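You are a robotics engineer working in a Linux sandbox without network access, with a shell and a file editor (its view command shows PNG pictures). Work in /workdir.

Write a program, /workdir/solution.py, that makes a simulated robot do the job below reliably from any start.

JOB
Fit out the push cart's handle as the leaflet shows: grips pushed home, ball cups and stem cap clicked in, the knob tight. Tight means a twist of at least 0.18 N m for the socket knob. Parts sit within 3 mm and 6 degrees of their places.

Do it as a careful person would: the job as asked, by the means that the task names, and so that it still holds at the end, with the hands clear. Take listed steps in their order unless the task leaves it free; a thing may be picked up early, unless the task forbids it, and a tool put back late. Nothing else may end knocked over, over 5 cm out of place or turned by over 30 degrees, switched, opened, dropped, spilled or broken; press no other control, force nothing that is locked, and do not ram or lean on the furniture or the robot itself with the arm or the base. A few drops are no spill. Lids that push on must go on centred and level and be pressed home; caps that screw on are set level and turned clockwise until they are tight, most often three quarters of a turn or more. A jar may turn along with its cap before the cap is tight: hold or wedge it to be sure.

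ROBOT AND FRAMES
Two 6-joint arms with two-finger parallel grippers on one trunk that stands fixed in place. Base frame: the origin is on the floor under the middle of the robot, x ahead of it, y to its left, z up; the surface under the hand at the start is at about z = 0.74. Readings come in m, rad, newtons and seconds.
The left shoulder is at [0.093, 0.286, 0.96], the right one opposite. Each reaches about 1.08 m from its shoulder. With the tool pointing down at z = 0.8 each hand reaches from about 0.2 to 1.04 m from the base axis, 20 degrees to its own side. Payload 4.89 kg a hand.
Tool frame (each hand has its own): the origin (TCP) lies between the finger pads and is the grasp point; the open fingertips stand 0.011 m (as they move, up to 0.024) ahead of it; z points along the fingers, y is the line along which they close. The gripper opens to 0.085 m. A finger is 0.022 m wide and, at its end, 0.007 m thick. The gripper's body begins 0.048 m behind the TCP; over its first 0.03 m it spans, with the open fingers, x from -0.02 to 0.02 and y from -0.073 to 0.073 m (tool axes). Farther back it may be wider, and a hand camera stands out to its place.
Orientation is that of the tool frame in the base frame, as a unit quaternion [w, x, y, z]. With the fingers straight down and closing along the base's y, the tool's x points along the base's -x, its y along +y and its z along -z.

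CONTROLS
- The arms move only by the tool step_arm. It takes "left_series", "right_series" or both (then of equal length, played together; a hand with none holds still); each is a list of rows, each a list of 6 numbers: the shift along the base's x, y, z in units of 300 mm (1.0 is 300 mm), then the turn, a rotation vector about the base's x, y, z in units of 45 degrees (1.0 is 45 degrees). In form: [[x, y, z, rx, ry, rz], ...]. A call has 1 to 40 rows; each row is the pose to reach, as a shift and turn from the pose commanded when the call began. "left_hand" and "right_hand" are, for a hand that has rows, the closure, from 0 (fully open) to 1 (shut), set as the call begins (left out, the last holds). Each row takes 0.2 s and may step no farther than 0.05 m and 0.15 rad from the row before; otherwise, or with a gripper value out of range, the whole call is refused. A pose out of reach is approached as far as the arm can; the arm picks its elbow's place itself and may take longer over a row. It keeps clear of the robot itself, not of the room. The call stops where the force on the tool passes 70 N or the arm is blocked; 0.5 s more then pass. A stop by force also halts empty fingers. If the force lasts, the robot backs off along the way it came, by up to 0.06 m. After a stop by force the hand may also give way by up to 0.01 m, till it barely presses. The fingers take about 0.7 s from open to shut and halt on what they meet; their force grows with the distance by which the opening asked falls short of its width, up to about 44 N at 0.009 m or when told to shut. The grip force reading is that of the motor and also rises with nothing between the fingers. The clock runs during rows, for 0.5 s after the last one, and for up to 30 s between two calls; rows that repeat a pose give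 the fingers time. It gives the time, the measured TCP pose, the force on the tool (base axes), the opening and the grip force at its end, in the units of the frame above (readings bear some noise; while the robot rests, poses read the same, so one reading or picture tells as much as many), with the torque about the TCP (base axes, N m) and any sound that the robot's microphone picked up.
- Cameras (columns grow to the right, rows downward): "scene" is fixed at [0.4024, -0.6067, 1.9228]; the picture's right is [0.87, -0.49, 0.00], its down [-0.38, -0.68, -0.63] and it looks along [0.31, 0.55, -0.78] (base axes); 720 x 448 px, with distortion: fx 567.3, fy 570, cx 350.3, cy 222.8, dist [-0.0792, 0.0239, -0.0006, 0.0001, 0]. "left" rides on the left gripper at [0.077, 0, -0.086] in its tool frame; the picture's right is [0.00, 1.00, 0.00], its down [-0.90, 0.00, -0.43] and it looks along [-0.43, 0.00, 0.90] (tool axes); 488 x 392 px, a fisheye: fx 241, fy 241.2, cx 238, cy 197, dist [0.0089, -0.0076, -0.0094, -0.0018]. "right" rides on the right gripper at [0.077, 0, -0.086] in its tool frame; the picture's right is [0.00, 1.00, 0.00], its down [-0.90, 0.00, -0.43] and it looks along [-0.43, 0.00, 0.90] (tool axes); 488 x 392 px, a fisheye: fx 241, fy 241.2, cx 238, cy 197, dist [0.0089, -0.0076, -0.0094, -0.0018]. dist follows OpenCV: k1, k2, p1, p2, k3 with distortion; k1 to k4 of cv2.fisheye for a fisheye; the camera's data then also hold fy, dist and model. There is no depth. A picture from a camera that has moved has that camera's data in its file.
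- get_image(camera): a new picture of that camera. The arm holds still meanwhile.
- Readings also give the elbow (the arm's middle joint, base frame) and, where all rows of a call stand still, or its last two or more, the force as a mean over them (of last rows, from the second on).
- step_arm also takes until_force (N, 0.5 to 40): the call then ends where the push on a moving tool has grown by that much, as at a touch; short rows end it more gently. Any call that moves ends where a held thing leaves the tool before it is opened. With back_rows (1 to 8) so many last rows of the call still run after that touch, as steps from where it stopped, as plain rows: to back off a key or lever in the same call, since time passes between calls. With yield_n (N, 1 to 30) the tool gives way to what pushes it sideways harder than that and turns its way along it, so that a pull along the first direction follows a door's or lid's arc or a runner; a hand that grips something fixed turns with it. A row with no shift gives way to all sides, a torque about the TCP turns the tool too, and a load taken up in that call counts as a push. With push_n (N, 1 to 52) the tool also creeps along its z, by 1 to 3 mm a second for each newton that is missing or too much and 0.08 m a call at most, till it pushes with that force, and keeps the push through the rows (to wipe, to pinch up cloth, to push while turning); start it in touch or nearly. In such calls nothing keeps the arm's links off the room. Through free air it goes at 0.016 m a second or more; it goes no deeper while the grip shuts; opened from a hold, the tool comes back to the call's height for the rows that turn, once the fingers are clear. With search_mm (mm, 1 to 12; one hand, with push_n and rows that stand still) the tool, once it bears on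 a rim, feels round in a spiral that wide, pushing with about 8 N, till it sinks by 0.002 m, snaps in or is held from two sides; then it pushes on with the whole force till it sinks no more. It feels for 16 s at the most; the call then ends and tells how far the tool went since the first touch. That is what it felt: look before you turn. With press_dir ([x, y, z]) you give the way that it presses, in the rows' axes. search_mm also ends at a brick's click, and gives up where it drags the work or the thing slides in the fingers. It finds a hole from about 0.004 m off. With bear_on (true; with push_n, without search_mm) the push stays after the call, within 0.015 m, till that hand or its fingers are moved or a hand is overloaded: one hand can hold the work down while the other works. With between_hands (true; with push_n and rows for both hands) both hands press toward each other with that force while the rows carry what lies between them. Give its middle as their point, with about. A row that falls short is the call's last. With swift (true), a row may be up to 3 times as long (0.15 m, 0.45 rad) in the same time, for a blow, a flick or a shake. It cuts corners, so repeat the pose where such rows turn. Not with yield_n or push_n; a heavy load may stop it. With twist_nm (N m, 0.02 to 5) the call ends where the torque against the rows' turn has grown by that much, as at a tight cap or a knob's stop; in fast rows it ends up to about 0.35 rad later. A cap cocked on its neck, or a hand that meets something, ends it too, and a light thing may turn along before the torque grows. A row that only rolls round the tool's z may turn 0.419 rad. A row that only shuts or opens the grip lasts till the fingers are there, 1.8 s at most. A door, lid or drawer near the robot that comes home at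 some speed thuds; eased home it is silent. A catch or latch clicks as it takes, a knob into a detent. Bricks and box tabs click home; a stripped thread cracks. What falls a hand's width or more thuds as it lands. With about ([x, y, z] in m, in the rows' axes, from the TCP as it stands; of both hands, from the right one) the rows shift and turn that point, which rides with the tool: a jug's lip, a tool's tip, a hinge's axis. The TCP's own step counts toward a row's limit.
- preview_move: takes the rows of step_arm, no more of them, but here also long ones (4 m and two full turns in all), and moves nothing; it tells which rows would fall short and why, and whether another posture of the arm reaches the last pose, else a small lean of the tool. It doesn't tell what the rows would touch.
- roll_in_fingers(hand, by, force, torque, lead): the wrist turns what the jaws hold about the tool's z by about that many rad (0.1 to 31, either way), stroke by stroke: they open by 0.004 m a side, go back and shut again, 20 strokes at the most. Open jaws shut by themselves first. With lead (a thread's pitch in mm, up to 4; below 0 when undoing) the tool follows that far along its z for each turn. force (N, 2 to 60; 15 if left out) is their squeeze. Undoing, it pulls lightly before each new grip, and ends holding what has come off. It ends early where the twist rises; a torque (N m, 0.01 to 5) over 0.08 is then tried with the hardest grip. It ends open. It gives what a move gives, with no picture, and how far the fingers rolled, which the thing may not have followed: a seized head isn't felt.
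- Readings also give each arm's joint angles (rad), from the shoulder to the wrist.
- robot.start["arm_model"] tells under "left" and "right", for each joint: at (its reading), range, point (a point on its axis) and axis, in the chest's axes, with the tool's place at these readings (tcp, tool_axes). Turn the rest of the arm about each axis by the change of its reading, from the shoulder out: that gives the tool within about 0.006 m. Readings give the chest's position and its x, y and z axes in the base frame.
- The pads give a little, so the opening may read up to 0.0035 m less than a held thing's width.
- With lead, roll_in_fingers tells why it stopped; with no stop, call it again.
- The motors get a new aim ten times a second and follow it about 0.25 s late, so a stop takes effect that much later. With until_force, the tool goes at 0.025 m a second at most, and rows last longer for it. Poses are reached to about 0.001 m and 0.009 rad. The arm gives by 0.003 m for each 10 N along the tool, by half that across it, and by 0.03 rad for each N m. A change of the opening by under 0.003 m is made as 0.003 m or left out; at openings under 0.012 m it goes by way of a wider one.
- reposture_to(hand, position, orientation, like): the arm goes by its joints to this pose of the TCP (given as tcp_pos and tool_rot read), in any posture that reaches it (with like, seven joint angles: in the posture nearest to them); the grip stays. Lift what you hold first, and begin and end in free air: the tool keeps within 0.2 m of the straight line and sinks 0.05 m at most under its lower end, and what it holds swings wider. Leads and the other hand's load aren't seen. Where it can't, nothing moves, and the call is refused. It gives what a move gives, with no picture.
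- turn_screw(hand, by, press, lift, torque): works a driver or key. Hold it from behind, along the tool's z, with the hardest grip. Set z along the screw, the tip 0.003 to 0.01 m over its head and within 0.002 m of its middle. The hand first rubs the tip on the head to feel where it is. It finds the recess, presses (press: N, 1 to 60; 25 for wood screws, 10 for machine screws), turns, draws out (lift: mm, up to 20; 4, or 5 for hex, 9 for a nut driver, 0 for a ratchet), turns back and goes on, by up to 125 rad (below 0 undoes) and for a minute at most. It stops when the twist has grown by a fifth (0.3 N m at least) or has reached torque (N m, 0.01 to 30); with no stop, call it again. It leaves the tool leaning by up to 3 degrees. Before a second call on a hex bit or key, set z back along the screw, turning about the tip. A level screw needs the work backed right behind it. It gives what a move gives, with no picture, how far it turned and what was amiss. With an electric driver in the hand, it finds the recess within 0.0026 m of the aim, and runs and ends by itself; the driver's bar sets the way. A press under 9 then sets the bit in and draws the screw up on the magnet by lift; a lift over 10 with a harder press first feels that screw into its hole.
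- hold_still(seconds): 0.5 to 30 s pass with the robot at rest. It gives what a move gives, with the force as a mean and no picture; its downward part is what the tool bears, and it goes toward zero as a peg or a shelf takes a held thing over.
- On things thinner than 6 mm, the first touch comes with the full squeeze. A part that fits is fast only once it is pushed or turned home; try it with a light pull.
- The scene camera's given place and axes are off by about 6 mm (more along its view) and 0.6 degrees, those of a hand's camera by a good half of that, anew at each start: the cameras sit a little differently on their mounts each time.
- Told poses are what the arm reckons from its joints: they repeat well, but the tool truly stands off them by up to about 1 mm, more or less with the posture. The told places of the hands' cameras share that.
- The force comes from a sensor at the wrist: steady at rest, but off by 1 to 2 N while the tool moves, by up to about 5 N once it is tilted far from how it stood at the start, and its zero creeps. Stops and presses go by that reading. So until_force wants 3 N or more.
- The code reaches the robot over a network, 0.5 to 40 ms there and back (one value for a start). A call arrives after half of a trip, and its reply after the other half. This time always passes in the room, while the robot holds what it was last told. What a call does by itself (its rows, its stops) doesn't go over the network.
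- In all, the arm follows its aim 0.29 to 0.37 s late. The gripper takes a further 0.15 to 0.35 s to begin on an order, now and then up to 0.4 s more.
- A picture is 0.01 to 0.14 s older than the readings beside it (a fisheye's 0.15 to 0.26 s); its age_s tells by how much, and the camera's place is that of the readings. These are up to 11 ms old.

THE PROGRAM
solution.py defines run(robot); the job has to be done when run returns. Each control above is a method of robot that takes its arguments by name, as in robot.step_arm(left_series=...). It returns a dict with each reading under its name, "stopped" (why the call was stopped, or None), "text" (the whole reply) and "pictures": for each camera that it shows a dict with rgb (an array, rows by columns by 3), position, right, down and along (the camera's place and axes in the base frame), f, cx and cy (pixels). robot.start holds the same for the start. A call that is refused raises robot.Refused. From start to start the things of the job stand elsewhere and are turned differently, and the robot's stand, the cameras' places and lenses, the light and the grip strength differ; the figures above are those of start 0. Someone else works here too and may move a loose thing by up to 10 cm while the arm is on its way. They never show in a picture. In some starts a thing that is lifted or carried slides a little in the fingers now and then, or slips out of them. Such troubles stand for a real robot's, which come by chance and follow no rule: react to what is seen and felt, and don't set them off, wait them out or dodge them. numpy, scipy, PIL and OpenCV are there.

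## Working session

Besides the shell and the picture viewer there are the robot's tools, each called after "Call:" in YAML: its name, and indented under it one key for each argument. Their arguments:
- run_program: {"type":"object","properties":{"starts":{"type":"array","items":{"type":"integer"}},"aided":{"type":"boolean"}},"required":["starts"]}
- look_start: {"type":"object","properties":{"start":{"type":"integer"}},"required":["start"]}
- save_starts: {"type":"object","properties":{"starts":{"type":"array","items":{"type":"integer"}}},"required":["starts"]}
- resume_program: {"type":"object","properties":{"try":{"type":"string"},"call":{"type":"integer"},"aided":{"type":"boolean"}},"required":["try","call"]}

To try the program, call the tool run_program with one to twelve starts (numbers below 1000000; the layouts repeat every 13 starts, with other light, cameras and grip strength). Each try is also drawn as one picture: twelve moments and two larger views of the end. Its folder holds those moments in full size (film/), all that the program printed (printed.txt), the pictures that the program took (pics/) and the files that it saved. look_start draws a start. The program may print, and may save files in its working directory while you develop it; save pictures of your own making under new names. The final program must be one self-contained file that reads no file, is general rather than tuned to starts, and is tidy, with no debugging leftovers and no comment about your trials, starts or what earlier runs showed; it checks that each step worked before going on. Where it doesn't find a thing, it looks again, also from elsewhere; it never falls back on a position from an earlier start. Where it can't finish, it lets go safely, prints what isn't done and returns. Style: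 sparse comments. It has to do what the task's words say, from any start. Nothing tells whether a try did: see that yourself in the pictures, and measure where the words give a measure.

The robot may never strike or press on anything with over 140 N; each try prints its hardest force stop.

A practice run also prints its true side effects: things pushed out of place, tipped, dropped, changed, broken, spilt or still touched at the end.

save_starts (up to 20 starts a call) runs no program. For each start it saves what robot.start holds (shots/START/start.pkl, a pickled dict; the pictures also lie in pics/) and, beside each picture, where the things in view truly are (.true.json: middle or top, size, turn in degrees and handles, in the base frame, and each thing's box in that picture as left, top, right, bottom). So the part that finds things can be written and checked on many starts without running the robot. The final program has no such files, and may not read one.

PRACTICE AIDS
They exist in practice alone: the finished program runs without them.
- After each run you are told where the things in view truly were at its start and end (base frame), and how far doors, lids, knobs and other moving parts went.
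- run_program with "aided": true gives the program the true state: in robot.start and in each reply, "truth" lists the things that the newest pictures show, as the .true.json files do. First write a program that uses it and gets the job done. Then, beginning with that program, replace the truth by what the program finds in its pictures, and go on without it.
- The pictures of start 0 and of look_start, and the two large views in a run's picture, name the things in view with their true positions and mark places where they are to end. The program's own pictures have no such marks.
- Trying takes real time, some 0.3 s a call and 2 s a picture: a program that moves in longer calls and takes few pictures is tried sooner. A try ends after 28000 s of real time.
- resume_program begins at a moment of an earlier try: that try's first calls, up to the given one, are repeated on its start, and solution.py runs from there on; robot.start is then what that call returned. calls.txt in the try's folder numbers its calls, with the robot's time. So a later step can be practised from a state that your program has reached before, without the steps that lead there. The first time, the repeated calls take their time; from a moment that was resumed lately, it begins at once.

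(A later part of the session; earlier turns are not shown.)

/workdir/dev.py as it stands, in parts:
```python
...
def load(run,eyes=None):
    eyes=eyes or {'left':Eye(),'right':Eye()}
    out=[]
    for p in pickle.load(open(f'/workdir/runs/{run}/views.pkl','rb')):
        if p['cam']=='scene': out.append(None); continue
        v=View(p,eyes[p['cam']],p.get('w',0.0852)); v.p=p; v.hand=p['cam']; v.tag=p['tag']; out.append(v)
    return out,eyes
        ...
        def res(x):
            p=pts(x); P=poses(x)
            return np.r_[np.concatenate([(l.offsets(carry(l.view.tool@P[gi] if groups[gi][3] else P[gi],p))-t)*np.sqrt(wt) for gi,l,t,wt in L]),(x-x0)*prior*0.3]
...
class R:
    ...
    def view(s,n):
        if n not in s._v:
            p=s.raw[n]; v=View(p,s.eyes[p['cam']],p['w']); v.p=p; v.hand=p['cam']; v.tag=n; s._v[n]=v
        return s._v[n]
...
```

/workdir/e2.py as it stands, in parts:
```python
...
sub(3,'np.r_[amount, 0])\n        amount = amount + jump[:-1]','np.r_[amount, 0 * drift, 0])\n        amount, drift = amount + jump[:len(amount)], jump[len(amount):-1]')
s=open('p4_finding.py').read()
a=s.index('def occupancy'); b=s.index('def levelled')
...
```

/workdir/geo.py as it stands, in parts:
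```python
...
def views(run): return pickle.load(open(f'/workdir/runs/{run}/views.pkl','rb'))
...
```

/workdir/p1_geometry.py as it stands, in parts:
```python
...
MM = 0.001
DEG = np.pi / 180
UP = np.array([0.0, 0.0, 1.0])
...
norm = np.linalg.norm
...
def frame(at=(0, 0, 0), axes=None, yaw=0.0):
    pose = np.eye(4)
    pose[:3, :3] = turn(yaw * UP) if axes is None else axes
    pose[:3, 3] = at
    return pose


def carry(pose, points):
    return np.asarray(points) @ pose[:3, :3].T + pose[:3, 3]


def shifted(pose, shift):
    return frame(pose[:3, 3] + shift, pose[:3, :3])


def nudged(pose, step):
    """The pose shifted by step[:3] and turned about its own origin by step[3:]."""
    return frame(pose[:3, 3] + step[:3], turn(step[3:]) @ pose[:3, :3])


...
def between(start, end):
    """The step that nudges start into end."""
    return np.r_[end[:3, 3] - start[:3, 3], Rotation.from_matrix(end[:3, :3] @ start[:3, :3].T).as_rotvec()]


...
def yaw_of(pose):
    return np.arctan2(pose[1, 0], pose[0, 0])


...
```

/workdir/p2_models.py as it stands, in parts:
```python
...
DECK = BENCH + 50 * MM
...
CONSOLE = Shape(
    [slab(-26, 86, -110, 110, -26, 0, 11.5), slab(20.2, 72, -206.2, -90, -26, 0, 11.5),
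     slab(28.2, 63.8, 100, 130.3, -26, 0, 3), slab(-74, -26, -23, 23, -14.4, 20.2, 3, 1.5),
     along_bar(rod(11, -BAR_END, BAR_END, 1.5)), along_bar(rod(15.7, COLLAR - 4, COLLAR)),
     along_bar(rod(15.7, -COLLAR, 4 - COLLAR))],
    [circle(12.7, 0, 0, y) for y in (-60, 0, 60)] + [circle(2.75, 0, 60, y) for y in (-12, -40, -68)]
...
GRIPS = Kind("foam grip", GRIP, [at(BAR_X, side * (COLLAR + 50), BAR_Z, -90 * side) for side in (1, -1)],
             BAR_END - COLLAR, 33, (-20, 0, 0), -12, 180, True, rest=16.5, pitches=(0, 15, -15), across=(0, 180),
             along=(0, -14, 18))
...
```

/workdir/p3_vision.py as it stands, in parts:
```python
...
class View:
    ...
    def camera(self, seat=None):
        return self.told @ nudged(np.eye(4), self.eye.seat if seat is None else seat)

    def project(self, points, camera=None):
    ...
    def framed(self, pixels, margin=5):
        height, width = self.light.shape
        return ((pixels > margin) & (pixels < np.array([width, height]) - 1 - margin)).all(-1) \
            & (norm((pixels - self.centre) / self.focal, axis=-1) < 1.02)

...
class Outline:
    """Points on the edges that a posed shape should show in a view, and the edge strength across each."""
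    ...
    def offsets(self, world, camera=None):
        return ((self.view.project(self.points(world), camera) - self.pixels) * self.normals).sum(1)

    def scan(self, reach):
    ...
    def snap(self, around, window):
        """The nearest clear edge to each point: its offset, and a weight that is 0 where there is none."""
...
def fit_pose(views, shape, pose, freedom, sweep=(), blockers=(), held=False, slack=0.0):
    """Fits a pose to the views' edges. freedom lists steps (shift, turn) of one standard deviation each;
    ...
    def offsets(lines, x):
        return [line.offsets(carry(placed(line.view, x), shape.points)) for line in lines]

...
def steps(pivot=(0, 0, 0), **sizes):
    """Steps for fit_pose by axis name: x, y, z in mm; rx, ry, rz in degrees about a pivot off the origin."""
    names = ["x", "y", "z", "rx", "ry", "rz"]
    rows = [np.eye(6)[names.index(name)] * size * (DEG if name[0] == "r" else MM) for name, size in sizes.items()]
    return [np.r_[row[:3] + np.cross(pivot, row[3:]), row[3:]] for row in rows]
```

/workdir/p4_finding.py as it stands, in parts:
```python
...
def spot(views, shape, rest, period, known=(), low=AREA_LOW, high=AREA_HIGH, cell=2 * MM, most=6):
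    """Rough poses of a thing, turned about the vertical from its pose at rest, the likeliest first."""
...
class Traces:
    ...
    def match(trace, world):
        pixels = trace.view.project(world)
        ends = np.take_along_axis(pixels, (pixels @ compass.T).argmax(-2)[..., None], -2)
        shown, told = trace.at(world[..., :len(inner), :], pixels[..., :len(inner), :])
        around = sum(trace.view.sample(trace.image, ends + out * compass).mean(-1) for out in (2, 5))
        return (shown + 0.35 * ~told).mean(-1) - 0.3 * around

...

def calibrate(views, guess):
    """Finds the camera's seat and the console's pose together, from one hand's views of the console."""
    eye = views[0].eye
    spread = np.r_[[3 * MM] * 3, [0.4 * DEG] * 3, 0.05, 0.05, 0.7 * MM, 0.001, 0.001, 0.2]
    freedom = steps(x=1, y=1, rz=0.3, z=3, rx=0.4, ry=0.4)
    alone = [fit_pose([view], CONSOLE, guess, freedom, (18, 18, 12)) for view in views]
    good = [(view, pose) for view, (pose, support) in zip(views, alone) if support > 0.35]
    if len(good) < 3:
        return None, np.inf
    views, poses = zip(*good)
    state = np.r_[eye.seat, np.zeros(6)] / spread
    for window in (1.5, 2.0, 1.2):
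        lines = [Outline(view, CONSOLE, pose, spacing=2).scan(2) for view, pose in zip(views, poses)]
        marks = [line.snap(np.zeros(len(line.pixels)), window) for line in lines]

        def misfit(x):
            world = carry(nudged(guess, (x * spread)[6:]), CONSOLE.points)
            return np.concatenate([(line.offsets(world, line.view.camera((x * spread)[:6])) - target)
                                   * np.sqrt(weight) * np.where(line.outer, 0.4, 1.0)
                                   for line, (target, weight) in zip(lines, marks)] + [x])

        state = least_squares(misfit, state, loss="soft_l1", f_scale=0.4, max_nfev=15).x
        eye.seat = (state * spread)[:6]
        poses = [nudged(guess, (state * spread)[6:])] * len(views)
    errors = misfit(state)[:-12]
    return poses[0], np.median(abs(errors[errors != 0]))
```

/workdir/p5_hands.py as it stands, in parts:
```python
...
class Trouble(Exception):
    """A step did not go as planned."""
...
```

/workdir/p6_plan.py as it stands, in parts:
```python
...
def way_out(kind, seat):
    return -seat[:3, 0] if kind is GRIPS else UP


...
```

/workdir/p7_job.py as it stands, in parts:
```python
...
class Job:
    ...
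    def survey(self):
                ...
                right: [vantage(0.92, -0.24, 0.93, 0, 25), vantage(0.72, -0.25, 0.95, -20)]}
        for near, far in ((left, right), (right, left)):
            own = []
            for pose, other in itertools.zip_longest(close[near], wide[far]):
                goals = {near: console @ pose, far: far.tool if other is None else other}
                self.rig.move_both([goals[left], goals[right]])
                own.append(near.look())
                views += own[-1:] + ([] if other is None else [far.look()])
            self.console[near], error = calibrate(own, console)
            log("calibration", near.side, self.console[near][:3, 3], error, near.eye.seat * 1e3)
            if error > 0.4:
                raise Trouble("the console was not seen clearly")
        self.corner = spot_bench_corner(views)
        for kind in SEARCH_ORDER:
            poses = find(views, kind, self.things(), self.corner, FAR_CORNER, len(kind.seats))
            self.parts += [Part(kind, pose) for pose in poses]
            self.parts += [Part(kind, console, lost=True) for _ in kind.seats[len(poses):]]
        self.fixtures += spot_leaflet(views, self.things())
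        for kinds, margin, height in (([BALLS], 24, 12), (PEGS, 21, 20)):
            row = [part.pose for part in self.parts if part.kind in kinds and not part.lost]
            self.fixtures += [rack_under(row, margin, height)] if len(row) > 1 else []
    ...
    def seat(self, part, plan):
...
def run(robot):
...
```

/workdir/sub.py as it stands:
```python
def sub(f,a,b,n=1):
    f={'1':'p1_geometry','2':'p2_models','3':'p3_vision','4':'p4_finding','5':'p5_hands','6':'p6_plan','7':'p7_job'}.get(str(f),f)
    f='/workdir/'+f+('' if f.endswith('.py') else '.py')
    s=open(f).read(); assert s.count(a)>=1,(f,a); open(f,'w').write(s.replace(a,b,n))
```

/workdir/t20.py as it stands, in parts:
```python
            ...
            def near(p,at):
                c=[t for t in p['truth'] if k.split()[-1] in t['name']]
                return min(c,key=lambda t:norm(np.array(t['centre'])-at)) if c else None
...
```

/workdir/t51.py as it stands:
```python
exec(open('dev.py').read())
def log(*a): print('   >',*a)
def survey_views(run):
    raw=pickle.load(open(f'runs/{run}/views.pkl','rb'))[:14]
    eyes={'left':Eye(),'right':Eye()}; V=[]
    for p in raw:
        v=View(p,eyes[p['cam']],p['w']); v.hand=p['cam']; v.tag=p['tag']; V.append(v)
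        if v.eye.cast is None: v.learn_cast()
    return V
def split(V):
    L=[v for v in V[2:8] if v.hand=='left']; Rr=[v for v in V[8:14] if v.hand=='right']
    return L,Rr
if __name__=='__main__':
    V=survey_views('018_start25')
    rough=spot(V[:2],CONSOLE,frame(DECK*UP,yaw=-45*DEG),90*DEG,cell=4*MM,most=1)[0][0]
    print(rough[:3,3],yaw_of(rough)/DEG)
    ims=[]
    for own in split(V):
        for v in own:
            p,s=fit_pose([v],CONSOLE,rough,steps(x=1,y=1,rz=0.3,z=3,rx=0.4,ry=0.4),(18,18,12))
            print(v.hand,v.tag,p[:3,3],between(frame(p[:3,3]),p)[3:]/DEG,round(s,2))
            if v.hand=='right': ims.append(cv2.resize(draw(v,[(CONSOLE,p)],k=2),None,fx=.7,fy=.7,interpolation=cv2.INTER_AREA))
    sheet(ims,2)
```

View /workdir/v/a.png

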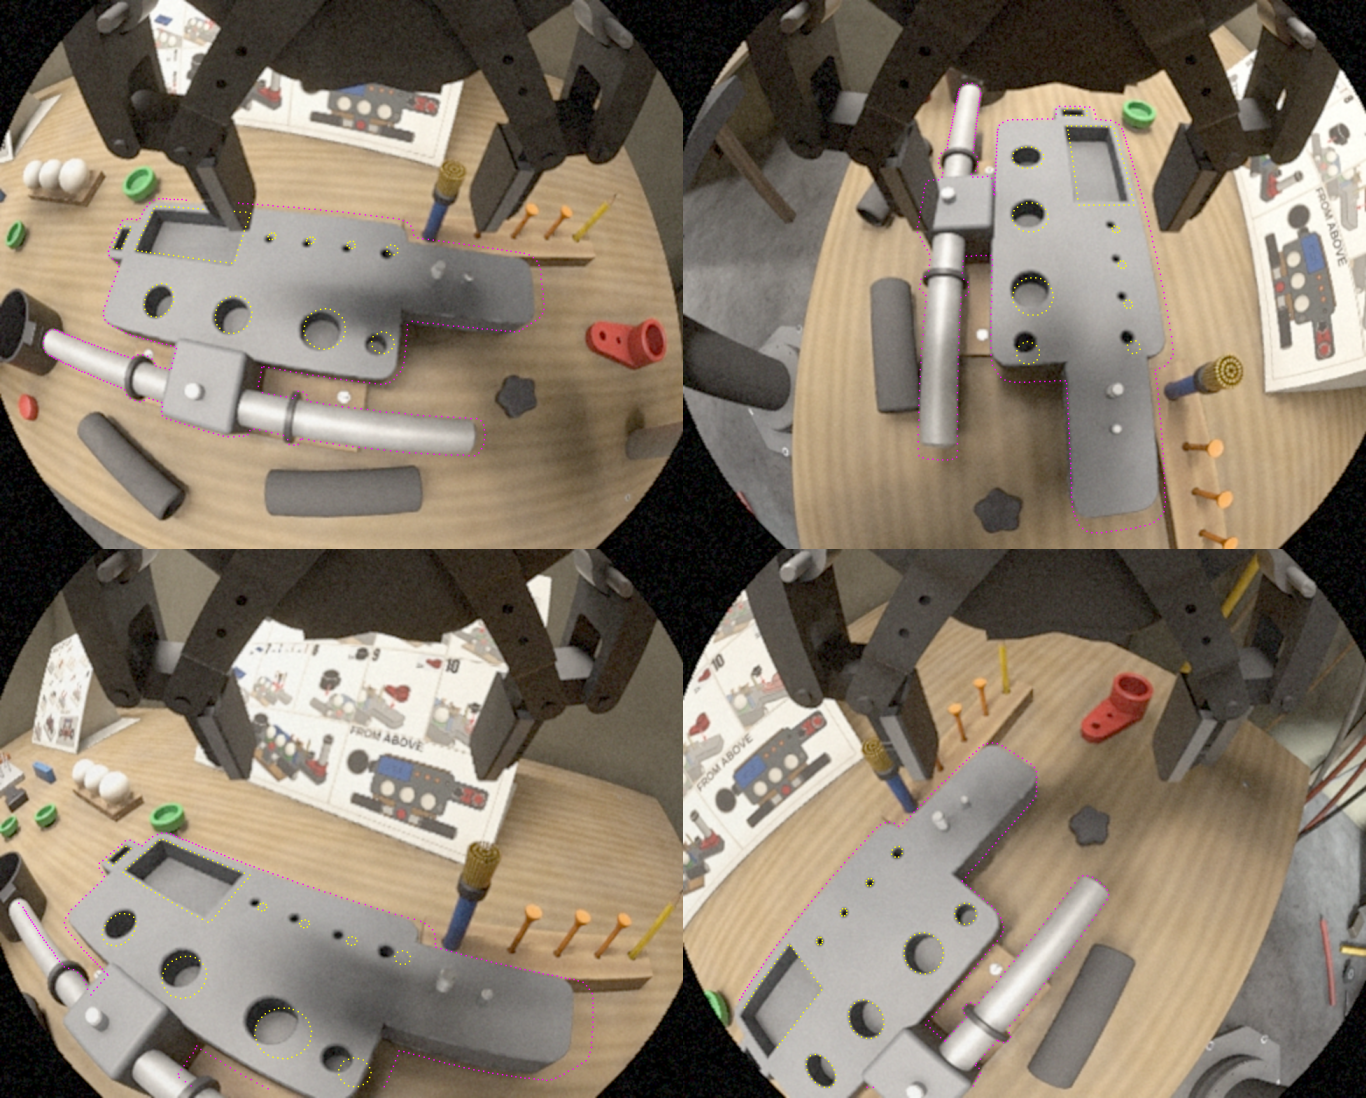

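```bash
cd /workdir && cat sub.py; nproc; python3 - <<'E'
from sub import sub
s=open('p4_finding.py').read()
i=s.index('def calibrate(views, guess):')
s=s[:i]+'''def seat_camera(views, poses, console):
    """Adjusts the camera's seat, and returns the console's pose, so that views that were fitted singly agree."""
    eye = views[0].eye
    spread = np.r_[4 * MM, 4 * MM, 6 * MM, [0.4 * DEG] * 3, 0.05, 0.05, 0.7 * MM, 0.001, 0.001, 0.2]
    level = frame([*console[:2, 3], DECK], yaw=yaw_of(console))
    state = np.r_[eye.seat, np.zeros(6)] / spread
    for window in (1.5, 2.0, 1.2):
        lines = [Outline(view, CONSOLE, pose, spacing=2).scan(2) for view, pose in zip(views, poses)]
        marks = [line.snap(np.zeros(len(line.pixels)), window) for line in lines]

        def misfit(x):
            world = carry(nudged(level, (x * spread)[6:]), CONSOLE.points)
            return np.concatenate([(line.offsets(world, line.view.camera((x * spread)[:6])) - target)
                                   * np.sqrt(weight) * np.where(line.outer, 0.4, 1.0)
                                   for line, (target, weight) in zip(lines, marks)] + [x])

        state = least_squares(misfit, state, loss="soft_l1", f_scale=0.4, max_nfev=15).x
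        eye.seat = (state * spread)[:6]
        poses = [nudged(level, (state * spread)[6:])] * len(views)
    return poses[0]


def calibrate(views, console):
    """Finds a camera's seat from its views of the console; returns the console's pose, or None if they don't agree."""
    def single(view, depth):
        freedom = steps(x=1, y=1, rz=0.3, z=3, rx=0.4, ry=0.4)
        pose, _ = fit_pose([view], CONSOLE, shifted(console, depth * view.camera()[:3, 2]), freedom, (20, 20, 12))
        return fit_pose([view], CONSOLE, pose, freedom, (3, 3, 2, 1.5))

    for depths in ((0,), (0, 8, -8, 16, -16), (0, 5, -5)):
        fits = [max((single(view, depth * MM) for depth in depths), key=lambda fit: fit[1]) for view in views]
        good = [(view, pose) for view, (pose, support) in zip(views, fits) if support > 0.6]
        if len(good) > 1:
            console = seat_camera(*zip(*good), console)
            supports = [fit_pose([view], CONSOLE, console, steps(x=0.1, y=0.1))[1] for view in views]
            log("  calibrate", np.round([f[1] for f in fits], 2), np.round(supports, 2))
            if len(good) > 2 and sorted(supports)[1] > 0.72:
                return console
    return None
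'''
open('p4_finding.py','w').write(s)
sub(7,'''            self.console[near], error = calibrate(own, console)
            log("calibration", near.side, self.console[near][:3, 3], error, near.eye.seat * 1e3)
            if error > 0.4:
                raise Trouble("the console was not seen clearly")
''','''            measured = calibrate(own, console)
            if measured is None:
                raise Trouble("the console was not seen clearly")
            self.console[near] = measured
            log("calibration", near.side, measured[:3, 3], near.eye.seat * 1e3)
''')
E
cat > t52.py <<'E'
__name__='x'
exec(open('t51.py').read())
import multiprocessing as mp, os
def one(run):
    out=[]; global log
    L=[]
    def log(*a): L.append(' '.join(map(str,a[1:])))
    V=survey_views(run)
    rough=spot(V[:2],CONSOLE,frame(DECK*UP,yaw=-45*DEG),90*DEG,cell=4*MM,most=1)[0][0]
    for own in split(V):
        L.clear(); t=time.time(); c=calibrate(own,rough); e=own[0].eye
        s=f"{run[-2:]}{own[0].hand[0]} {None if c is None else (c[:3,3]*1e3).round(1)} {(e.seat*1e3).round(1)} {L} {time.time()-t:.0f}s"
        if len(sys.argv)>2:
            true=e.seat.copy(); g=np.random.default_rng(1); res=[]
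            for k in range(3):
                e.seat=true+g.normal(size=6)*[.007,.007,.012,.01,.01,.01]; d=e.seat-true
                c2=calibrate(own,nudged(rough,g.normal(size=6)*[.002,.002,0,0,0,.01]))
                res.append(f'FAIL{(d*1e3).round()}' if c2 is None else round(abs(e.seat-true)[:3].max()*1e3,1))
            s=s[:4]+str(res)
        out.append(s)
    return '\n'.join(out)
runs=[os.path.basename(d) for d in sorted(glob.glob('runs/'+sys.argv[1]+'_start*'))]
import __main__; one.__module__='__main__'
with mp.Pool(os.cpu_count()) as p:
    for s in p.imap(one,runs): print(s,flush=True)
E
OMP_NUM_THREADS=1 python3 t52.py 018
```

```text
def sub(f,a,b,n=1):
    f={'1':'p1_geometry','2':'p2_models','3':'p3_vision','4':'p4_finding','5':'p5_hands','6':'p6_plan','7':'p7_job'}.get(str(f),f)
    f='/workdir/'+f+('' if f.endswith('.py') else '.py')
    s=open(f).read(); assert s.count(a)>=1,(f,a); open(f,'w').write(s.replace(a,b,n))
2
23l [808.2  90.1 789.9] [ 0.3  1.5 -0.4 -3.3  1.3  1. ] ['[0.87 0.87 0.93 0.91] [0.87 0.86 0.92 0.88]'] 3s
23r [808.4  88.9 788.7] [ 0.9  1.7  2.9 -5.3  5.6  2.6] ['[0.88 0.81 0.87 0.84] [0.88 0.81 0.88 0.85]'] 3s
24l [808.3  89.9 789.5] [-0.5  2.7 -2.3 -3.4  7.5 -7.9] ['[0.9  0.86 0.93 0.89] [0.89 0.88 0.92 0.87]'] 3s
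24r [808.4  89.3 789.5] [ 0.2  0.2 -7.8  0.8 -6.8  2. ] ['[0.83 0.82 0.85 0.86] [0.82 0.81 0.86 0.86]'] 3s
25l [809.9  90.6 789.7] [ 1.9  2.5  4.   0.7 -0.9 -4.8] ['[0.81 0.8  0.93 0.91] [0.82 0.82 0.92 0.87]'] 3s
25r [808.6  90.4 789.4] [ 5.4  3.8 -4.8 -7.5  5.3 -2.8] ['[0.86 0.7  0.81 0.87] [0.85 0.85 0.86 0.86]'] 3s
26l [808.6  89.9 790.1] [ 3.8  0.3 -4.1  1.2 -5.1  5.7] ['[0.88 0.8  0.92 0.92] [0.86 0.8  0.87 0.85]'] 3s
26r [808.6  89.7 788.8] [ 0.2 -1.9 -3.  -0.6 -0.6 -1.1] ['[0.88 0.89 0.87 0.92] [0.88 0.9  0.85 0.92]'] 3s
27l [809.   89.2 788.2] [-0.7  3.9 -1.7 -1.4 -1.3 -3.5] ['[0.83 0.81 0.92 0.85] [0.82 0.8  0.92 0.84]'] 3s
27r [810.   90.  789.1] [ 1.5 -0.3  1.2 -4.5  5.4  1.7] ['[0.86 0.84 0.9  0.87] [0.86 0.84 0.89 0.87]'] 3s
28l [809.4  90.9 789.6] [ 0.2  0.1  6.5  1.1  4.8 -3.2] ['[0.83 0.85 0.92 0.92] [0.83 0.83 0.91 0.89]'] 3s
28r [808.   89.8 788.3] [ 2.  -0.8 -4.4  0.6  1.5  0.8] ['[0.87 0.85 0.88 0.85] [0.86 0.85 0.87 0.86]'] 3s
29l [808.   90.5 789.3] [ 5.2  1.8 -6.1 -5.6  1.   3.5] ['[0.84 0.82 0.94 0.9 ] [0.84 0.82 0.94 0.89]'] 3s
29r [807.5  89.5 789.3] [ 3.5  0.2 -3.5 -3.  -1.9 -2.4] ['[0.87 0.85 0.89 0.86] [0.87 0.85 0.88 0.87]'] 3s
30l [808.5  89.7 790. ] [-0.6  0.3  3.4 -1.   2.8  3.5] ['[0.84 0.83 0.93 0.92] [0.85 0.84 0.92 0.87]'] 3s
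30r [808.6  89.2 788.9] [ 4.1 -1.  -5.7  1.2 -2.5  3. ] ['[0.87 0.87 0.87 0.89] [0.88 0.87 0.86 0.89]'] 3s
31l [809.8  89.7 790.1] [ 0.2  1.8  3.4  6.9  4.2 -0.7] ['[0.85 0.82 0.93 0.88] [0.85 0.82 0.93 0.85]'] 3s
31r [809.4  90.4 789.7] [-0.5  0.1 -6.4 -3.1  7.3 -6.1] ['[0.87 0.85 0.86 0.89] [0.86 0.85 0.87 0.89]'] 3s
32l [809.   90.4 789.9] [-2.6  1.7  7.3  3.1  3.3 -1.8] ['[0.88 0.85 0.9  0.9 ] [0.87 0.84 0.9  0.9 ]'] 3s
32r [808.5  89.9 788.1] [-1.   2.   0.2  5.3 -1.2 -3.8] ['[0.87 0.85 0.89 0.88] [0.87 0.85 0.9  0.88]'] 3s
33l [809.5  89.1 789.6] [-1.7  4.   7.8 -0.7  3.1  2.4] ['[0.83 0.81 0.91 0.92] [0.83 0.83 0.91 0.91]'] 3s
33r [809.4  89.4 788.7] [ 1.3 -0.7  8.  -5.6  1.3 -7.7] ['[0.84 0.83 0.87 0.86] [0.84 0.83 0.87 0.86]'] 3s
34l [809.1  90.6 789.9] [-0.7 -0.2  2.   5.2  5.  -5. ] ['[0.91 0.8  0.92 0.89] [0.91 0.83 0.93 0.9 ]'] 3s
34r [807.8  89.4 787.9] [-0.3 -0.7 -0.2 -7.9  1.1  5. ] ['[0.83 0.81 0.85 0.86] [0.83 0.8  0.85 0.86]'] 3s
```

```bash
cd /workdir && (OMP_NUM_THREADS=1 timeout 560 python3 t52.py 018 stress | tr '\n' ' '); echo; grep -h "> gap" runs/01[3-8]_start*/log.txt | awk '{print $3}' | sort -n | tr '\n' ' '
```

```text
23l [np.float64(0.0), np.float64(0.0), np.float64(0.3)] 23r [np.float64(0.0), np.float64(0.0), np.float64(1.3)] 24l [np.float64(0.0), np.float64(0.0), np.float64(0.7)] 24r [np.float64(0.0), np.float64(0.0), np.float64(0.0)] 25l [np.float64(0.0), np.float64(0.0), np.float64(0.3)] 25r [np.float64(0.0), np.float64(0.0), np.float64(0.0)] 26l [np.float64(0.0), np.float64(0.0), np.float64(0.4)] 26r [np.float64(0.0), np.float64(0.0), np.float64(0.0)] 27l [np.float64(0.0), np.float64(0.0), np.float64(1.7)] 27r [np.float64(0.0), np.float64(0.0), np.float64(0.0)] 28l [np.float64(0.0), np.float64(0.0), np.float64(0.0)] 28r [np.float64(0.0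), np.float64(0.0), np.float64(1.6)] 29l [np.float64(0.0), np.float64(0.0), np.float64(0.7)] 29r [np.float64(0.0), np.float64(0.0), np.float64(0.7)] 30l [np.float64(0.0), np.float64(0.0), np.float64(0.2)] 30r [np.float64(0.0), np.float64(0.0), np.float64(0.0)] 31l [np.float64(0.0), np.float64(0.0), np.float64(0.4)] 31r [np.float64(0.0), np.float64(0.0), np.float64(0.0)] 32l [np.float64(0.0), np.float64(0.0), np.float64(0.1)] 32r [np.float64(0.0), np.float64(0.0), np.float64(1.7)] 33l [np.float64(0.0), np.float64(0.0), np.float64(0.2)] 33r [np.float64(0.0), np.float64(0.0), np.float64(1.1)] 34l [np.float64(0.0), np.float64(0.0), np.float64(0.2)] 34r [np.float64(0.0), np.float64(0.0), np.float64(0.0)] 
-3.9 -0.8 -0.7 -0.6 -0.6 -0.5 -0.5 -0.5 -0.4 -0.4 -0.4 -0.4 -0.3 -0.3 -0.2 -0.2 -0.2 -0.2 -0.1 0.0 0.0 0.1 0.1 0.1 0.2 0.6 1.0 1.2 1.3 1.3 1.4 1.5 1.5 1.5 1.5 1.6 1.6 1.6 1.7 1.8 1.8 1.9 1.9 2.4 2.5 2.7 3.0 
```

```bash
cd /workdir && for d in runs/01[3-8]_start*; do awk '/===== foam grip/{s=$5;p=$8$9} /> pushed/{q=$3} /> gap/{g=$3; getline; printf "%s %s %s push %s gap %s %s\n", FILENAME, s,p,q,g,($2=="TRUE"?$4:"")}' $d/log.txt; done | sed 's/runs.//;s/.log.txt//;s/_start/_/' | sort -k2,2 -s | column -c 200
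```

```text
bash: column: command not found
awk: fatal: cannot open file `runs/016_start21/log.txt' for reading: No such file or directory
```

```bash
cd /workdir && for d in runs/01[34578]_start*; do awk '/===== foam grip/{s=$5;p=$8$9} /> pushed/{q=$3} /> gap/{g=$3; getline; printf "%s %s %s push %s gap %s %s\n", FILENAME, s,p,q,g,($2=="TRUE"?$4:"")}' $d/log.txt; done | sed 's/runs.//;s/.log.txt//;s/_start/_/' | sort -k2,2 -s | paste - - 
```

```text
013_10 left [0,0] push 0.85 gap 0.0 0.196,	013_12 left [0,0] push -0.73 gap 0.1 0.196,
013_14 left [15,15] push 0.11 gap -0.2 0.196,	013_14 left [0,0] push 0.32 gap -0.7 -0.016,
013_4 left [0,0] push 0.81 gap -0.4 0.196,	013_8 left [0,0] push 0.8 gap 0.6 0.196,
013_8 left [0,0] push -0.2 gap 0.0 -0.016,	013_9 left [0,0] push -0.82 gap 1.2 0.196,
014_1 left [0,0] push 0.03 gap -0.5 0.196,	014_3 left [0,0] push 0.28 gap -0.5 0.196,
014_6 left [0,0] push -0.97 gap 0.1 0.196,	017_22 left [0,0] push -0.35 gap -0.3 0.196,
018_23 left [0,0] push -0.27 gap -0.6 0.196,	018_24 left [0,0] push 0.85 gap -0.2 0.196,
018_25 left [0,0] push 0.46 gap -0.4 0.196,	018_26 left [0,0] push 0.35 gap -0.4 0.196,
018_27 left [15,15] push 0.28 gap -0.1 0.196,	018_27 left [0,0] push -2.19 gap -0.8 -0.016,
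018_28 left [0,0] push 0.41 gap -0.6 0.196,	018_29 left [0,0] push 0.1 gap -0.4 0.196,
018_30 left [0,0] push -2.62 gap 1.0 0.196,	018_31 left [0,0] push -2.41 gap -0.2 0.196,
018_32 left [0,0] push -0.93 gap -0.2 0.196,	018_33 left [0,0] push 0.77 gap 0.2 0.196,
018_34 left [0,0] push -2.34 gap -0.3 0.196,	013_10 right [0,0] push 0.67 gap 1.8 -0.017,
013_12 right [0,0] push 0.02 gap 1.4 -0.016,	013_4 right [0,0] push -0.25 gap 1.5 -0.017,
013_9 right [0,0] push 0.56 gap 1.9 -0.016,	014_1 right [0,0] push -0.12 gap 1.3 -0.016,
014_3 right [0,0] push -0.14 gap 1.9 -0.016,	014_6 right [22,0] push 0.03 gap 1.7 -0.016,
017_22 right [0,0] push -0.54 gap 1.5 -0.016,	018_23 right [0,0] push -0.58 gap 1.5 -0.016,
018_24 right [0,0] push 0.95 gap 0.1 -0.016,	018_25 right [0,0] push -3.43 gap -3.9 -0.016,
018_26 right [0,0] push 0.16 gap 1.5 -0.016,	018_28 right [0,0] push 0.4 gap 1.3 -0.016,
018_29 right [0,0] push 0.12 gap 1.6 -0.016,	018_30 right [0,0] push 0.37 gap 1.6 -0.016,
018_31 right [0,0] push -0.36 gap 1.6 -0.016,	018_32 right [0,0] push 1.25 gap 1.8 -0.016,
018_33 right [0,0] push 0.67 gap 2.5 	018_33 right [0,0] push -2.89 gap 2.4 
018_33 right [0,0] push 2.21 gap 2.7 	018_34 right [-15,-15] push 2.31 gap 3.0 
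018_34 right [-15,-15] push 3.06 gap -0.5 -0.016,	
```

```bash
cd /workdir && python3 - <<'E'
from sub import sub
sub(7,'''        part, way, held = hand.part, way_out(GRIPS, goal), hand.held
        for force in (32, 40, 40):''','''        part, way, held, gap = hand.part, way_out(GRIPS, goal), hand.held, np.inf
        for force in (32, 40, 40):''')
sub(7,'''            gap = between(goal, pose)[:3] @ way
''','''            before, gap = gap, between(goal, pose)[:3] @ way
''')
sub(7,'''            if gap < 2 * MM:
''','''            if gap < (4 if before - gap < 0.7 * MM else 2.2) * MM:
''')
sub(7,"with a fresh hold as long as a gap shows.","with a fresh hold as long as a gap shows and shrinks.")
sub(4,"for window in (1.5, 2.0, 1.2):\n        lines = [Outline(view, CONSOLE","for window in (1.5, 2.0, 1.5, 1.2, 1.2):\n        lines = [Outline(view, CONSOLE")
E
cat > t53.py <<'E'
# track of a thing's truth over the run
import pickle,sys,numpy as np
run,name=sys.argv[1].replace('_','_start'),sys.argv[2]
last=None
for p in pickle.load(open(f'runs/{run}/views.pkl','rb')):
    c=[(t['centre'],t['tilt']) for t in p['truth'] or [] if name in t['name']]
    if c and c!=last: print(p['tag'],c); last=c
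E
python3 t53.py 018_34 tube; grep -nE "=====|TROUBLE|DROPPED|heard|STATE" runs/018_start34/log.txt | tail -22 | cut -c1-140
```

```text
2 [([0.694, -0.245, 0.795], 0)]
691 [([0.663, -0.203, 0.757], 88)]
771:   > ===== golf tee right 7.2 1.09 [-14, -15]
783:   > DROPPED golf tee [0.8583, -0.0118, 0.8372] 16 24
785:   > TROUBLE test drop
816:STATE 436 pencil
817:   > ===== pencil right 15.0 0.52 [-15, -15]
847:STATE 453 brush
848:   > ===== brush right 15.0 0.93 [-15, -15]
879:STATE 470 drink holder
880:   > ===== drink holder left 15.0 0.68 [0, 0]
892:   > DROPPED drink holder [0.8483, 0.2872, 0.8028] 11 23
894:   > TROUBLE test drop
925:   > ===== drink holder left 15.0 0.64 [0, 0]
957:STATE 512 umbrella socket
958:   > ===== umbrella socket right 15.0 1.03 [0, 0]
970:   > DROPPED umbrella socket [0.8346, -0.1851, 0.801] 3 16
972:   > TROUBLE test drop
1005:   > ===== umbrella socket right 15.0 1.06 [0, 0]
1034:STATE 551 knob
1035:   > ===== knob right 15.0 0.58 [0, 0]
1178:STATE 678 umbrella tube
1179:   > ===== umbrella tube right 15.0 0.53 [-15, -15]
1231:   > TROUBLE the umbrella tube has moved
```

```bash
cd /workdir && sed -n '1034,1050p;1178,1236p' runs/018_start34/log.txt | cut -c1-150; cat runs/018_start34/printed.txt | tail -5; python3 - <<'E'
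exec(open('dev.py').read())
r=R('018_34'); tags=sorted(r.raw)
for n in tags:
    if n>430:
        v=r.view(n); px=v.project(np.array([.694,-.245,.8]))
        print(n,v.hand[0],v.framed(px),[t['name'][-6:] for t in v.p['truth'] if 'tube' in t['name'] or 'knob' in t['name']],end='; ')
E
```

```text
STATE 551 knob
   > ===== knob right 15.0 0.58 [0, 0]
552 r 11 {right_hand: 0.44} t 1256.9 [0.6672, -0.0767, 0.8032] F [-0.8, 0.2, -0.2] M [-0.04, -0.11, 0.0] w 0.048 0.0
553 look right
   > sighted knob [ 1.08 -0.42 -0.01 -0.   -0.   10.24] 0.84
554 r 1  t 1257.9 [0.6675, -0.0774, 0.7969] F [-0.4, 1.0, -0.2] M [-0.17, -0.05, 0.0] w 0.048 0.0
555 r 3 {until_force: 6} t 1259.6 [0.6686, -0.0773, 0.7733] F [-0.5, 0.2, -0.3] M [-0.04, -0.09, 0.0] w 0.048 0.2
556 r 1 {right_hand: 1.0} t 1261.1 [0.6686, -0.0773, 0.7732] F [-0.4, 0.4, -0.6] M [-0.08, -0.07, 0.0] w 0.0317 38.6
   > grasp miss [-0.6  -0.13 -0.18 -1.05  0.95  0.14] 0.0317
557 r 2  t 1262.2 [0.6684, -0.0772, 0.7848] F [-0.4, 0.5, -1.4] M [-0.08, -0.08, -0.04] w 0.0317 38.8
558 r 26  t 1268.4 [0.855, -0.04, 0.8547] F [-0.7, 0.7, -0.4] M [-0.1, -0.1, -0.01] w 0.0317 38.4
559 look right
   > held [-0.07  0.11  0.   -0.06 -0.    0.21] 0.69
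   > console [-0.43  0.62 -0.01  0.    0.    0.  ] 0.6
560 r 3  t 1270.0 [0.855, -0.0383, 0.8445] F [-0.7, 0.6, -0.2] M [-0.07, -0.1, 0.0] w 0.0317 38.7
561 r 1  t 1270.9 [0.855, -0.0394, 0.8447] F [-0.7, 0.4, -0.4] M [-0.07, -0.1, 0.0] w 0.0317 38.6
562 r 1  t 1271.8 [0.8555, -0.0384, 0.8455] F [-0.4, 0.7, -0.8] M [-0.09, -0.04, -0.02] w 0.0317 39.0
STATE 678 umbrella tube
   > ===== umbrella tube right 15.0 0.53 [-15, -15]
679 r 20 {right_hand: 0.39} t 1533.5 [0.6919, -0.2448, 0.8871] F [-0.7, 2.0, -0.7] M [-0.26, -0.11, -0.07] w 0.0521 0.1
680 look right
   > sighted umbrella tube [-0.64 -0.01 -0.03  0.    0.    0.  ] 0.44
681 r 22 {right_hand: 0.0} t 1538.9 [0.7441, -0.1579, 0.92] F [-0.7, 1.0, -1.5] M [-0.23, -0.1, 0.05] w 0.0852 0.1
682 look right
683 r 21 {right_hand: 0.0} t 1543.9 [0.7337, -0.2445, 0.9206] F [-0.9, 1.7, -0.8] M [-0.24, -0.13, -0.01] w 0.0852 0.0
684 look right
685 r 21 {right_hand: 0.0} t 1548.8 [0.7442, -0.3314, 0.92] F [0.1, 1.4, -0.8] M [-0.13, 0.05, 0.01] w 0.0852 0.0
686 look right
687 r 21 {right_hand: 0.0} t 1554.9 [0.7012, -0.2989, 0.8835] F [-0.1, 1.1, -0.5] M [-0.13, -0.02, 0.0] w 0.0852 0.1
688 r 15 {right_hand: 0.0} t 1558.6 [0.6737, -0.279, 0.8608] F [0.0, 1.3, -0.6] M [-0.18, 0.0, -0.01] w 0.0852 0.1
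689 look right
690 r 18 {right_hand: 0.0} t 1562.9 [0.6691, -0.2447, 0.8598] F [-0.5, 0.8, -1.1] M [-0.11, -0.09, -0.01] w 0.0852 0.1
691 look right
692 r 14 {right_hand: 0.0} t 1566.5 [0.6941, -0.2694, 0.8603] F [-0.8, 1.8, -1.0] M [-0.27, -0.11, 0.0] w 0.0852 0.0
693 look right
   >   rough [0.6706, -0.2349, 0.7823] 141 0.5
   >   rough [0.6898, -0.2478, 0.7856] 162 0.49
   >   rough [0.6623, -0.2427, 0.8061] 47 0.45
   >   rough [0.672, -0.2441, 0.7996] 81 0.44
   >   rough [0.6706, -0.2458, 0.8073] 114 0.44
   >   rough [0.6886, -0.2494, 0.8183] 158 0.43
   >   anyhow [0.6941, -0.2445, 0.7953] 0 0.41 0.83 525 3 0
   >   anyhow [0.6914, -0.2428, 0.7955] 3 0.45 0.8 530 24 -1
   >   anyhow [0.6645, -0.2318, 0.7951] 152 0.33 0.82 336 -23 -1
   >   anyhow [0.6922, -0.2466, 0.7992] 165 0.3 0.76 351 -37 2
   >   anyhow [0.6741, -0.2473, 0.799] 46 0.34 0.51 518 -27 10
   >   anyhow [0.6599, -0.2322, 0.8014] 95 0.34 0.67 487 -30 39
   >   anyhow [0.6614, -0.2409, 0.8131] 117 0.34 0.85 457 -27 33
   >   anyhow [0.6882, -0.2511, 0.8316] 158 0.3 0.96 453 -44 34
   > inspected umbrella tube [0.6933, -0.2446, 0.7951] 3 None ('TRUE', ([0.663, -0.203, 0.757], 88))
694 r 25 {right_hand: 0.0} t 1579.2 [0.7483, -0.0267, 0.8398] F [-0.6, 2.0, -0.3] M [-0.26, -0.08, -0.05] w 0.0852 0.0
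695 look right
696 r 18 {right_hand: 0.0} t 1583.6 [0.7484, -0.1269, 0.8138] F [-0.2, 1.8, -0.3] M [-0.19, -0.02, -0.06] w 0.0852 0.2
697 look right
698 r 12 {right_hand: 0.0} t 1586.7 [0.7846, -0.1638, 0.8146] F [-0.2, 1.3, 0.1] M [-0.14, 0.0, -0.03] w 0.0852 0.2
699 look right
   >   rough [0.8427, -0.0692, 0.7563] 90 0.54
   >   rough [0.8398, -0.0645, 0.7584] 92 0.49
   >   rough [0.8205, -0.0617, 0.7704] 74 0.48
   >   rough [0.8362, -0.0449, 0.7823] 137 0.46
   >   rough [0.8517, -0.0782, 0.7584] 89 0.46
   >   rough [0.8124, -0.0544, 0.7797] 132 0.46
   >   anyhow [0.8448, -0.0562, 0.754] 89 0.57 0.97 164 27 -9
   >   anyhow [0.8383, -0.0794, 0.7587] 87 0.44 0.7 164 6 -13
   >   anyhow [0.8306, -0.0711, 0.7688] 71 0.43 0.95 234 8 -13
   >   anyhow [0.8363, -0.0374, 0.7924] 133 0.43 0.81 221 6 -13
   >   anyhow [0.8578, -0.0895, 0.7596] 90 0.47 0.95 174 12 -12
   >   anyhow [0.802, -0.0515, 0.794] 137 0.4 0.78 238 1 -11
   > inspected umbrella tube [0.834, -0.077, 0.749] 3 ([0.8448, -0.0562, 0.7566], 89) ('TRUE', ([0.663, -0.203, 0.757], 88))
   > refound umbrella tube [0.8448, -0.0562, 0.7566] 89 TRUE ([0.663, -0.203, 0.757], 88)
   > TROUBLE the umbrella tube has moved
   > GAVE UP there is no way to get at the umbrella tube
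700 l 1  t 1597.2 [0.6202, 0.459, 0.9997] F [-0.3, -0.1, -1.3] M [0.03, -0.05, 0.03] w 0.0101 0.0
701 r 11  t 1600.1 [0.6213, -0.3798, 1.0006] F [-0.3, 1.4, -1.2] M [-0.19, -0.03, -0.02] w 0.0852 0.2
END 701
The handle is fitted out.
432 r False ['a tube']; 434 r False ['a tube']; 436 r True ['a tube']; 439 r False ['a tube']; 445 r False ['a tube']; 453 r False ['a tube']; 455 r False ['a tube']; 461 r False ['a tube']; 470 r False ['a tube']; 473 l False ['a tube']; 482 l True ['a tube']; 484 l False ['a tube']; 486 l False ['a tube']; 489 l False ['a tube']; 492 l False ['a tube']; 494 l False ['a tube']; 497 l False ['a tube']; 503 l False ['a tube']; 512 l False ['a tube']; 515 r True ['a tube']; 524 r False ['a tube']; 526 r True ['a tube']; 528 r True ['a tube']; 531 r True ['a tube']; 534 r True ['a tube']; 536 r True ['a tube']; 538 r True ['a tube']; 544 r False ['a tube']; 551 r False ['a tube']; 553 r False ['a tube']; 559 r False ['a tube']; 680 r True ['a tube']; 682 r True ['a tube']; 684 r True ['a tube']; 686 r True ['a tube']; 689 r True ['a tube']; 691 r True ['a tube']; 693 r True ['a tube']; 695 r True ['a tube']; 697 r False ['a tube']; 699 r False ['a tube']; 
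```

```bash
cd /workdir && python3 - <<'E'
import cv2,numpy as np
fs=['runs/018_start34/d680_take.jpg','runs/018_start27/'+[f for f in sorted(__import__('os').listdir('runs/018_start27')) if 'take' in f][-1]]
ims=[cv2.imread(f)[60:660,190:790] for f in fs]
cv2.imwrite('v/a.png',np.hstack(ims))
E
for k in "foam grip" "stem cap" "ball cup" "golf ball" lid "golf tee" pencil brush "drink holder" "umbrella socket" knob "umbrella tube"; do echo "$k: $(grep -h "sighted $k" runs/01[34578]_start*/log.txt | awk '{print $NF}' | sort -n | head -22 | tr '\n' ' ') n=$(grep -h "sighted $k" runs/01[34578]_start*/log.txt | wc -l)"; done
```

```text
foam grip: 0.0 0.0 0.01 0.01 0.21 0.75 0.77 0.77 0.77 0.8 0.81 0.81 0.81 0.82 0.82 0.82 0.83 0.83 0.83 0.83 0.83 0.84  n=71
stem cap: 0.63 0.73 0.81 0.84 0.85 0.85 0.86 0.86 0.86 0.87 0.87 0.87 0.88 0.88 0.89 0.89 0.89 0.9 0.9 0.9 0.9 0.9  n=31
ball cup: 0.09 0.6 0.78 0.78 0.81 0.82 0.83 0.84 0.85 0.85 0.86 0.87 0.87 0.89 0.9 0.9 0.91 0.92 0.92 0.92 0.92 0.93  n=76
golf ball: 0.5 0.52 0.65 0.68 0.7 0.7 0.71 0.72 0.72 0.72 0.73 0.75 0.75 0.76 0.8 0.8 0.82 0.83 0.86 0.86 0.86 0.87  n=66
lid: 0.72 0.75 0.8 0.81 0.81 0.83 0.84 0.84 0.84 0.85 0.86 0.87 0.87 0.87 0.88 0.88 0.88 0.88 0.88 0.89 0.9 0.91  n=22
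golf tee: 0.0 0.24 0.26 0.52 0.62 0.69 0.72 0.74 0.74 0.74 0.75 0.76 0.78 0.79 0.8 0.81 0.81 0.82 0.83 0.83 0.83 0.84  n=89
pencil: 0.09 0.3 0.65 0.69 0.76 0.83 0.84 0.84 0.88 0.88 0.89 0.9 0.9 0.9 0.91 0.91 0.91 0.91 0.92 0.92 0.93 0.96  n=23
brush: 0.26 0.68 0.68 0.71 0.72 0.74 0.76 0.78 0.79 0.81 0.81 0.81 0.82 0.82 0.84 0.84 0.86 0.86 0.87 0.88 0.92 0.92  n=22
drink holder: 0.38 0.84 0.87 0.88 0.88 0.92 0.92 0.93 0.93 0.93 0.94 0.94 0.95 0.95 0.96 0.96 0.96 0.96 0.96 0.96 0.96 0.97  n=32
umbrella socket: 0.22 0.66 0.75 0.75 0.75 0.77 0.78 0.8 0.8 0.81 0.82 0.83 0.84 0.84 0.85 0.86 0.86 0.87 0.88 0.88 0.89 0.89  n=46
knob: 0.02 0.34 0.45 0.48 0.57 0.58 0.58 0.65 0.71 0.75 0.77 0.77 0.78 0.79 0.79 0.79 0.82 0.83 0.83 0.84 0.84 0.84  n=33
umbrella tube: 0.25 0.44 0.5 0.51 0.52 0.53 0.54 0.54 0.56 0.57 0.58 0.59 0.59 0.6 0.6 0.6 0.61 0.62 0.63 0.63 0.64 0.66  n=47
```

View /workdir/v/a.png

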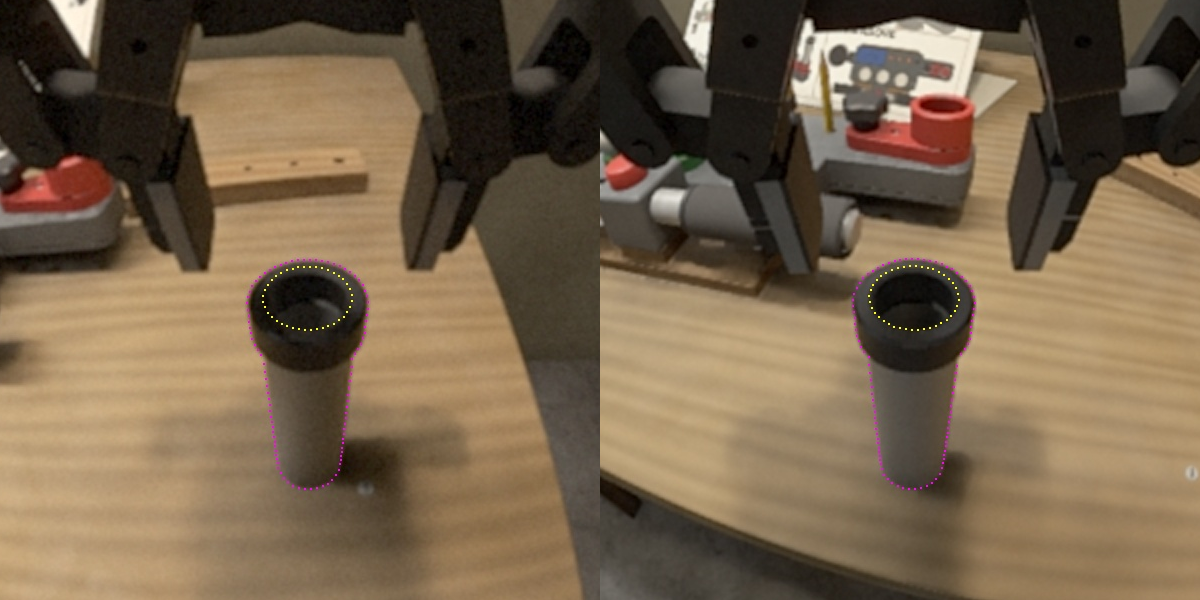

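```bash
cd /workdir && cat > t54.py <<'E'
import re,glob,sys,numpy as np
rows=[]
for f in sorted(glob.glob('runs/'+sys.argv[1]+'_start*/log.txt')):
    best=None
    for l in open(f):
        m=re.match(r'\s*>\s+anyhow (\[.*?\]) (\d+) (\S+) (\S+) (\d+) (\S+) (\S+)',l)
        if m and float(m[3])>.55 and float(m[4])>.3 and int(m[7])<5 and (best is None or int(m[6])>best[0]): best=(int(m[6]),float(m[3]),float(m[4]),int(m[7]),int(m[2]))
        m=re.match(r"\s*> inspected (.*?) \[.*?\] \d (None|\(\[.*?\], \d+\)) \('TRUE', (.*)\)$",l)
        if m:
            g,t=eval(m[2]),eval(m[3])
            if g: rows.append((m[1].split()[-1],f[-10:-8],best,t and round(np.linalg.norm(np.subtract(g[0],t[0]))*1e3)))
            best=None
for k in sorted({r[0] for r in rows}):
    print(k,' '.join(f"{r[2][0]}" + ('' if r[3] is not None and r[3]<5 else f"({r[1]} s{r[2][1]} c{r[2][2]} g{r[2][3]} t{r[2][4]} d{r[3]})") for r in sorted((r for r in rows if r[0]==k),key=lambda r:r[2])))
E
python3 t54.py 018
```

```text
ball 97 104 108 121 127 127 131 134
brush 108(33 s0.69 c1.0 g2 t88 d9) 149
cap 104 140 169 173
cup 89(34 s0.8 c1.0 g0 t89 d228) 153(30 s0.92 c1.0 g0 t0 d192) 155(34 s0.87 c1.0 g2 t179 d201) 169 177(32 s0.86 c1.0 g0 t0 d201) 185(29 s0.93 c1.0 g-1 t44 d291) 190(34 s0.86 c1.0 g0 t0 d138) 193 199 215(30 s0.92 c1.0 g0 t0 d204)
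grip 141 146 162 256 257 272 275 277 278 279
holder 442 497 500 537 540Traceback (most recent call last):
  File "/workdir/t54.py", line 14, in <module>
    print(k,' '.join(f"{r[2][0]}" + ('' if r[3] is not None and r[3]<5 else f"({r[1]} s{r[2][1]} c{r[2][2]} g{r[2][3]} t{r[2][4]} d{r[3]})") for r in sorted((r for r in rows if r[0]==k),key=lambda r:r[2])))
                                                                                                                                                      ~~~~~~^^^^^^^^^^^^^^^^^^^^^^^^^^^^^^^^^^^^^^^^^^^^^^^^
TypeError: '<' not supported between instances of 'NoneType' and 'tuple'
```

```bash
cd /workdir && sed -i 's/if g: rows/if g and best: rows/' t54.py && python3 t54.py 018 | tail -n +7
```

```text
knob 26(25 s0.64 c0.76 g-3 t73 dNone) 73(25 s0.67 c0.81 g1 t176 dNone) 96(25 s0.91 c0.97 g0 t0 dNone) 135(27 s0.8 c1.0 g0 t0 dNone)
lid 409 555 619
pencil 67 69(25 s0.66 c0.82 g0 t126 d32)
socket 63(30 s0.68 c1.0 g0 t147 d10) 124 135 143 185 188 211 236 246 270 272
tee 32 34 37 38 38 41 41 42 43 43 43 44 45 45 45 46 46 47 47 47 47 48 48 49 49 49 49 50 50 51 52 52 53 65 67 72 88 90
tube 27(34 s0.57 c0.97 g-9 t89 d234) 35(31 s0.62 c0.92 g-13 t101 d239) 145 151 161 224 229 273 281
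```

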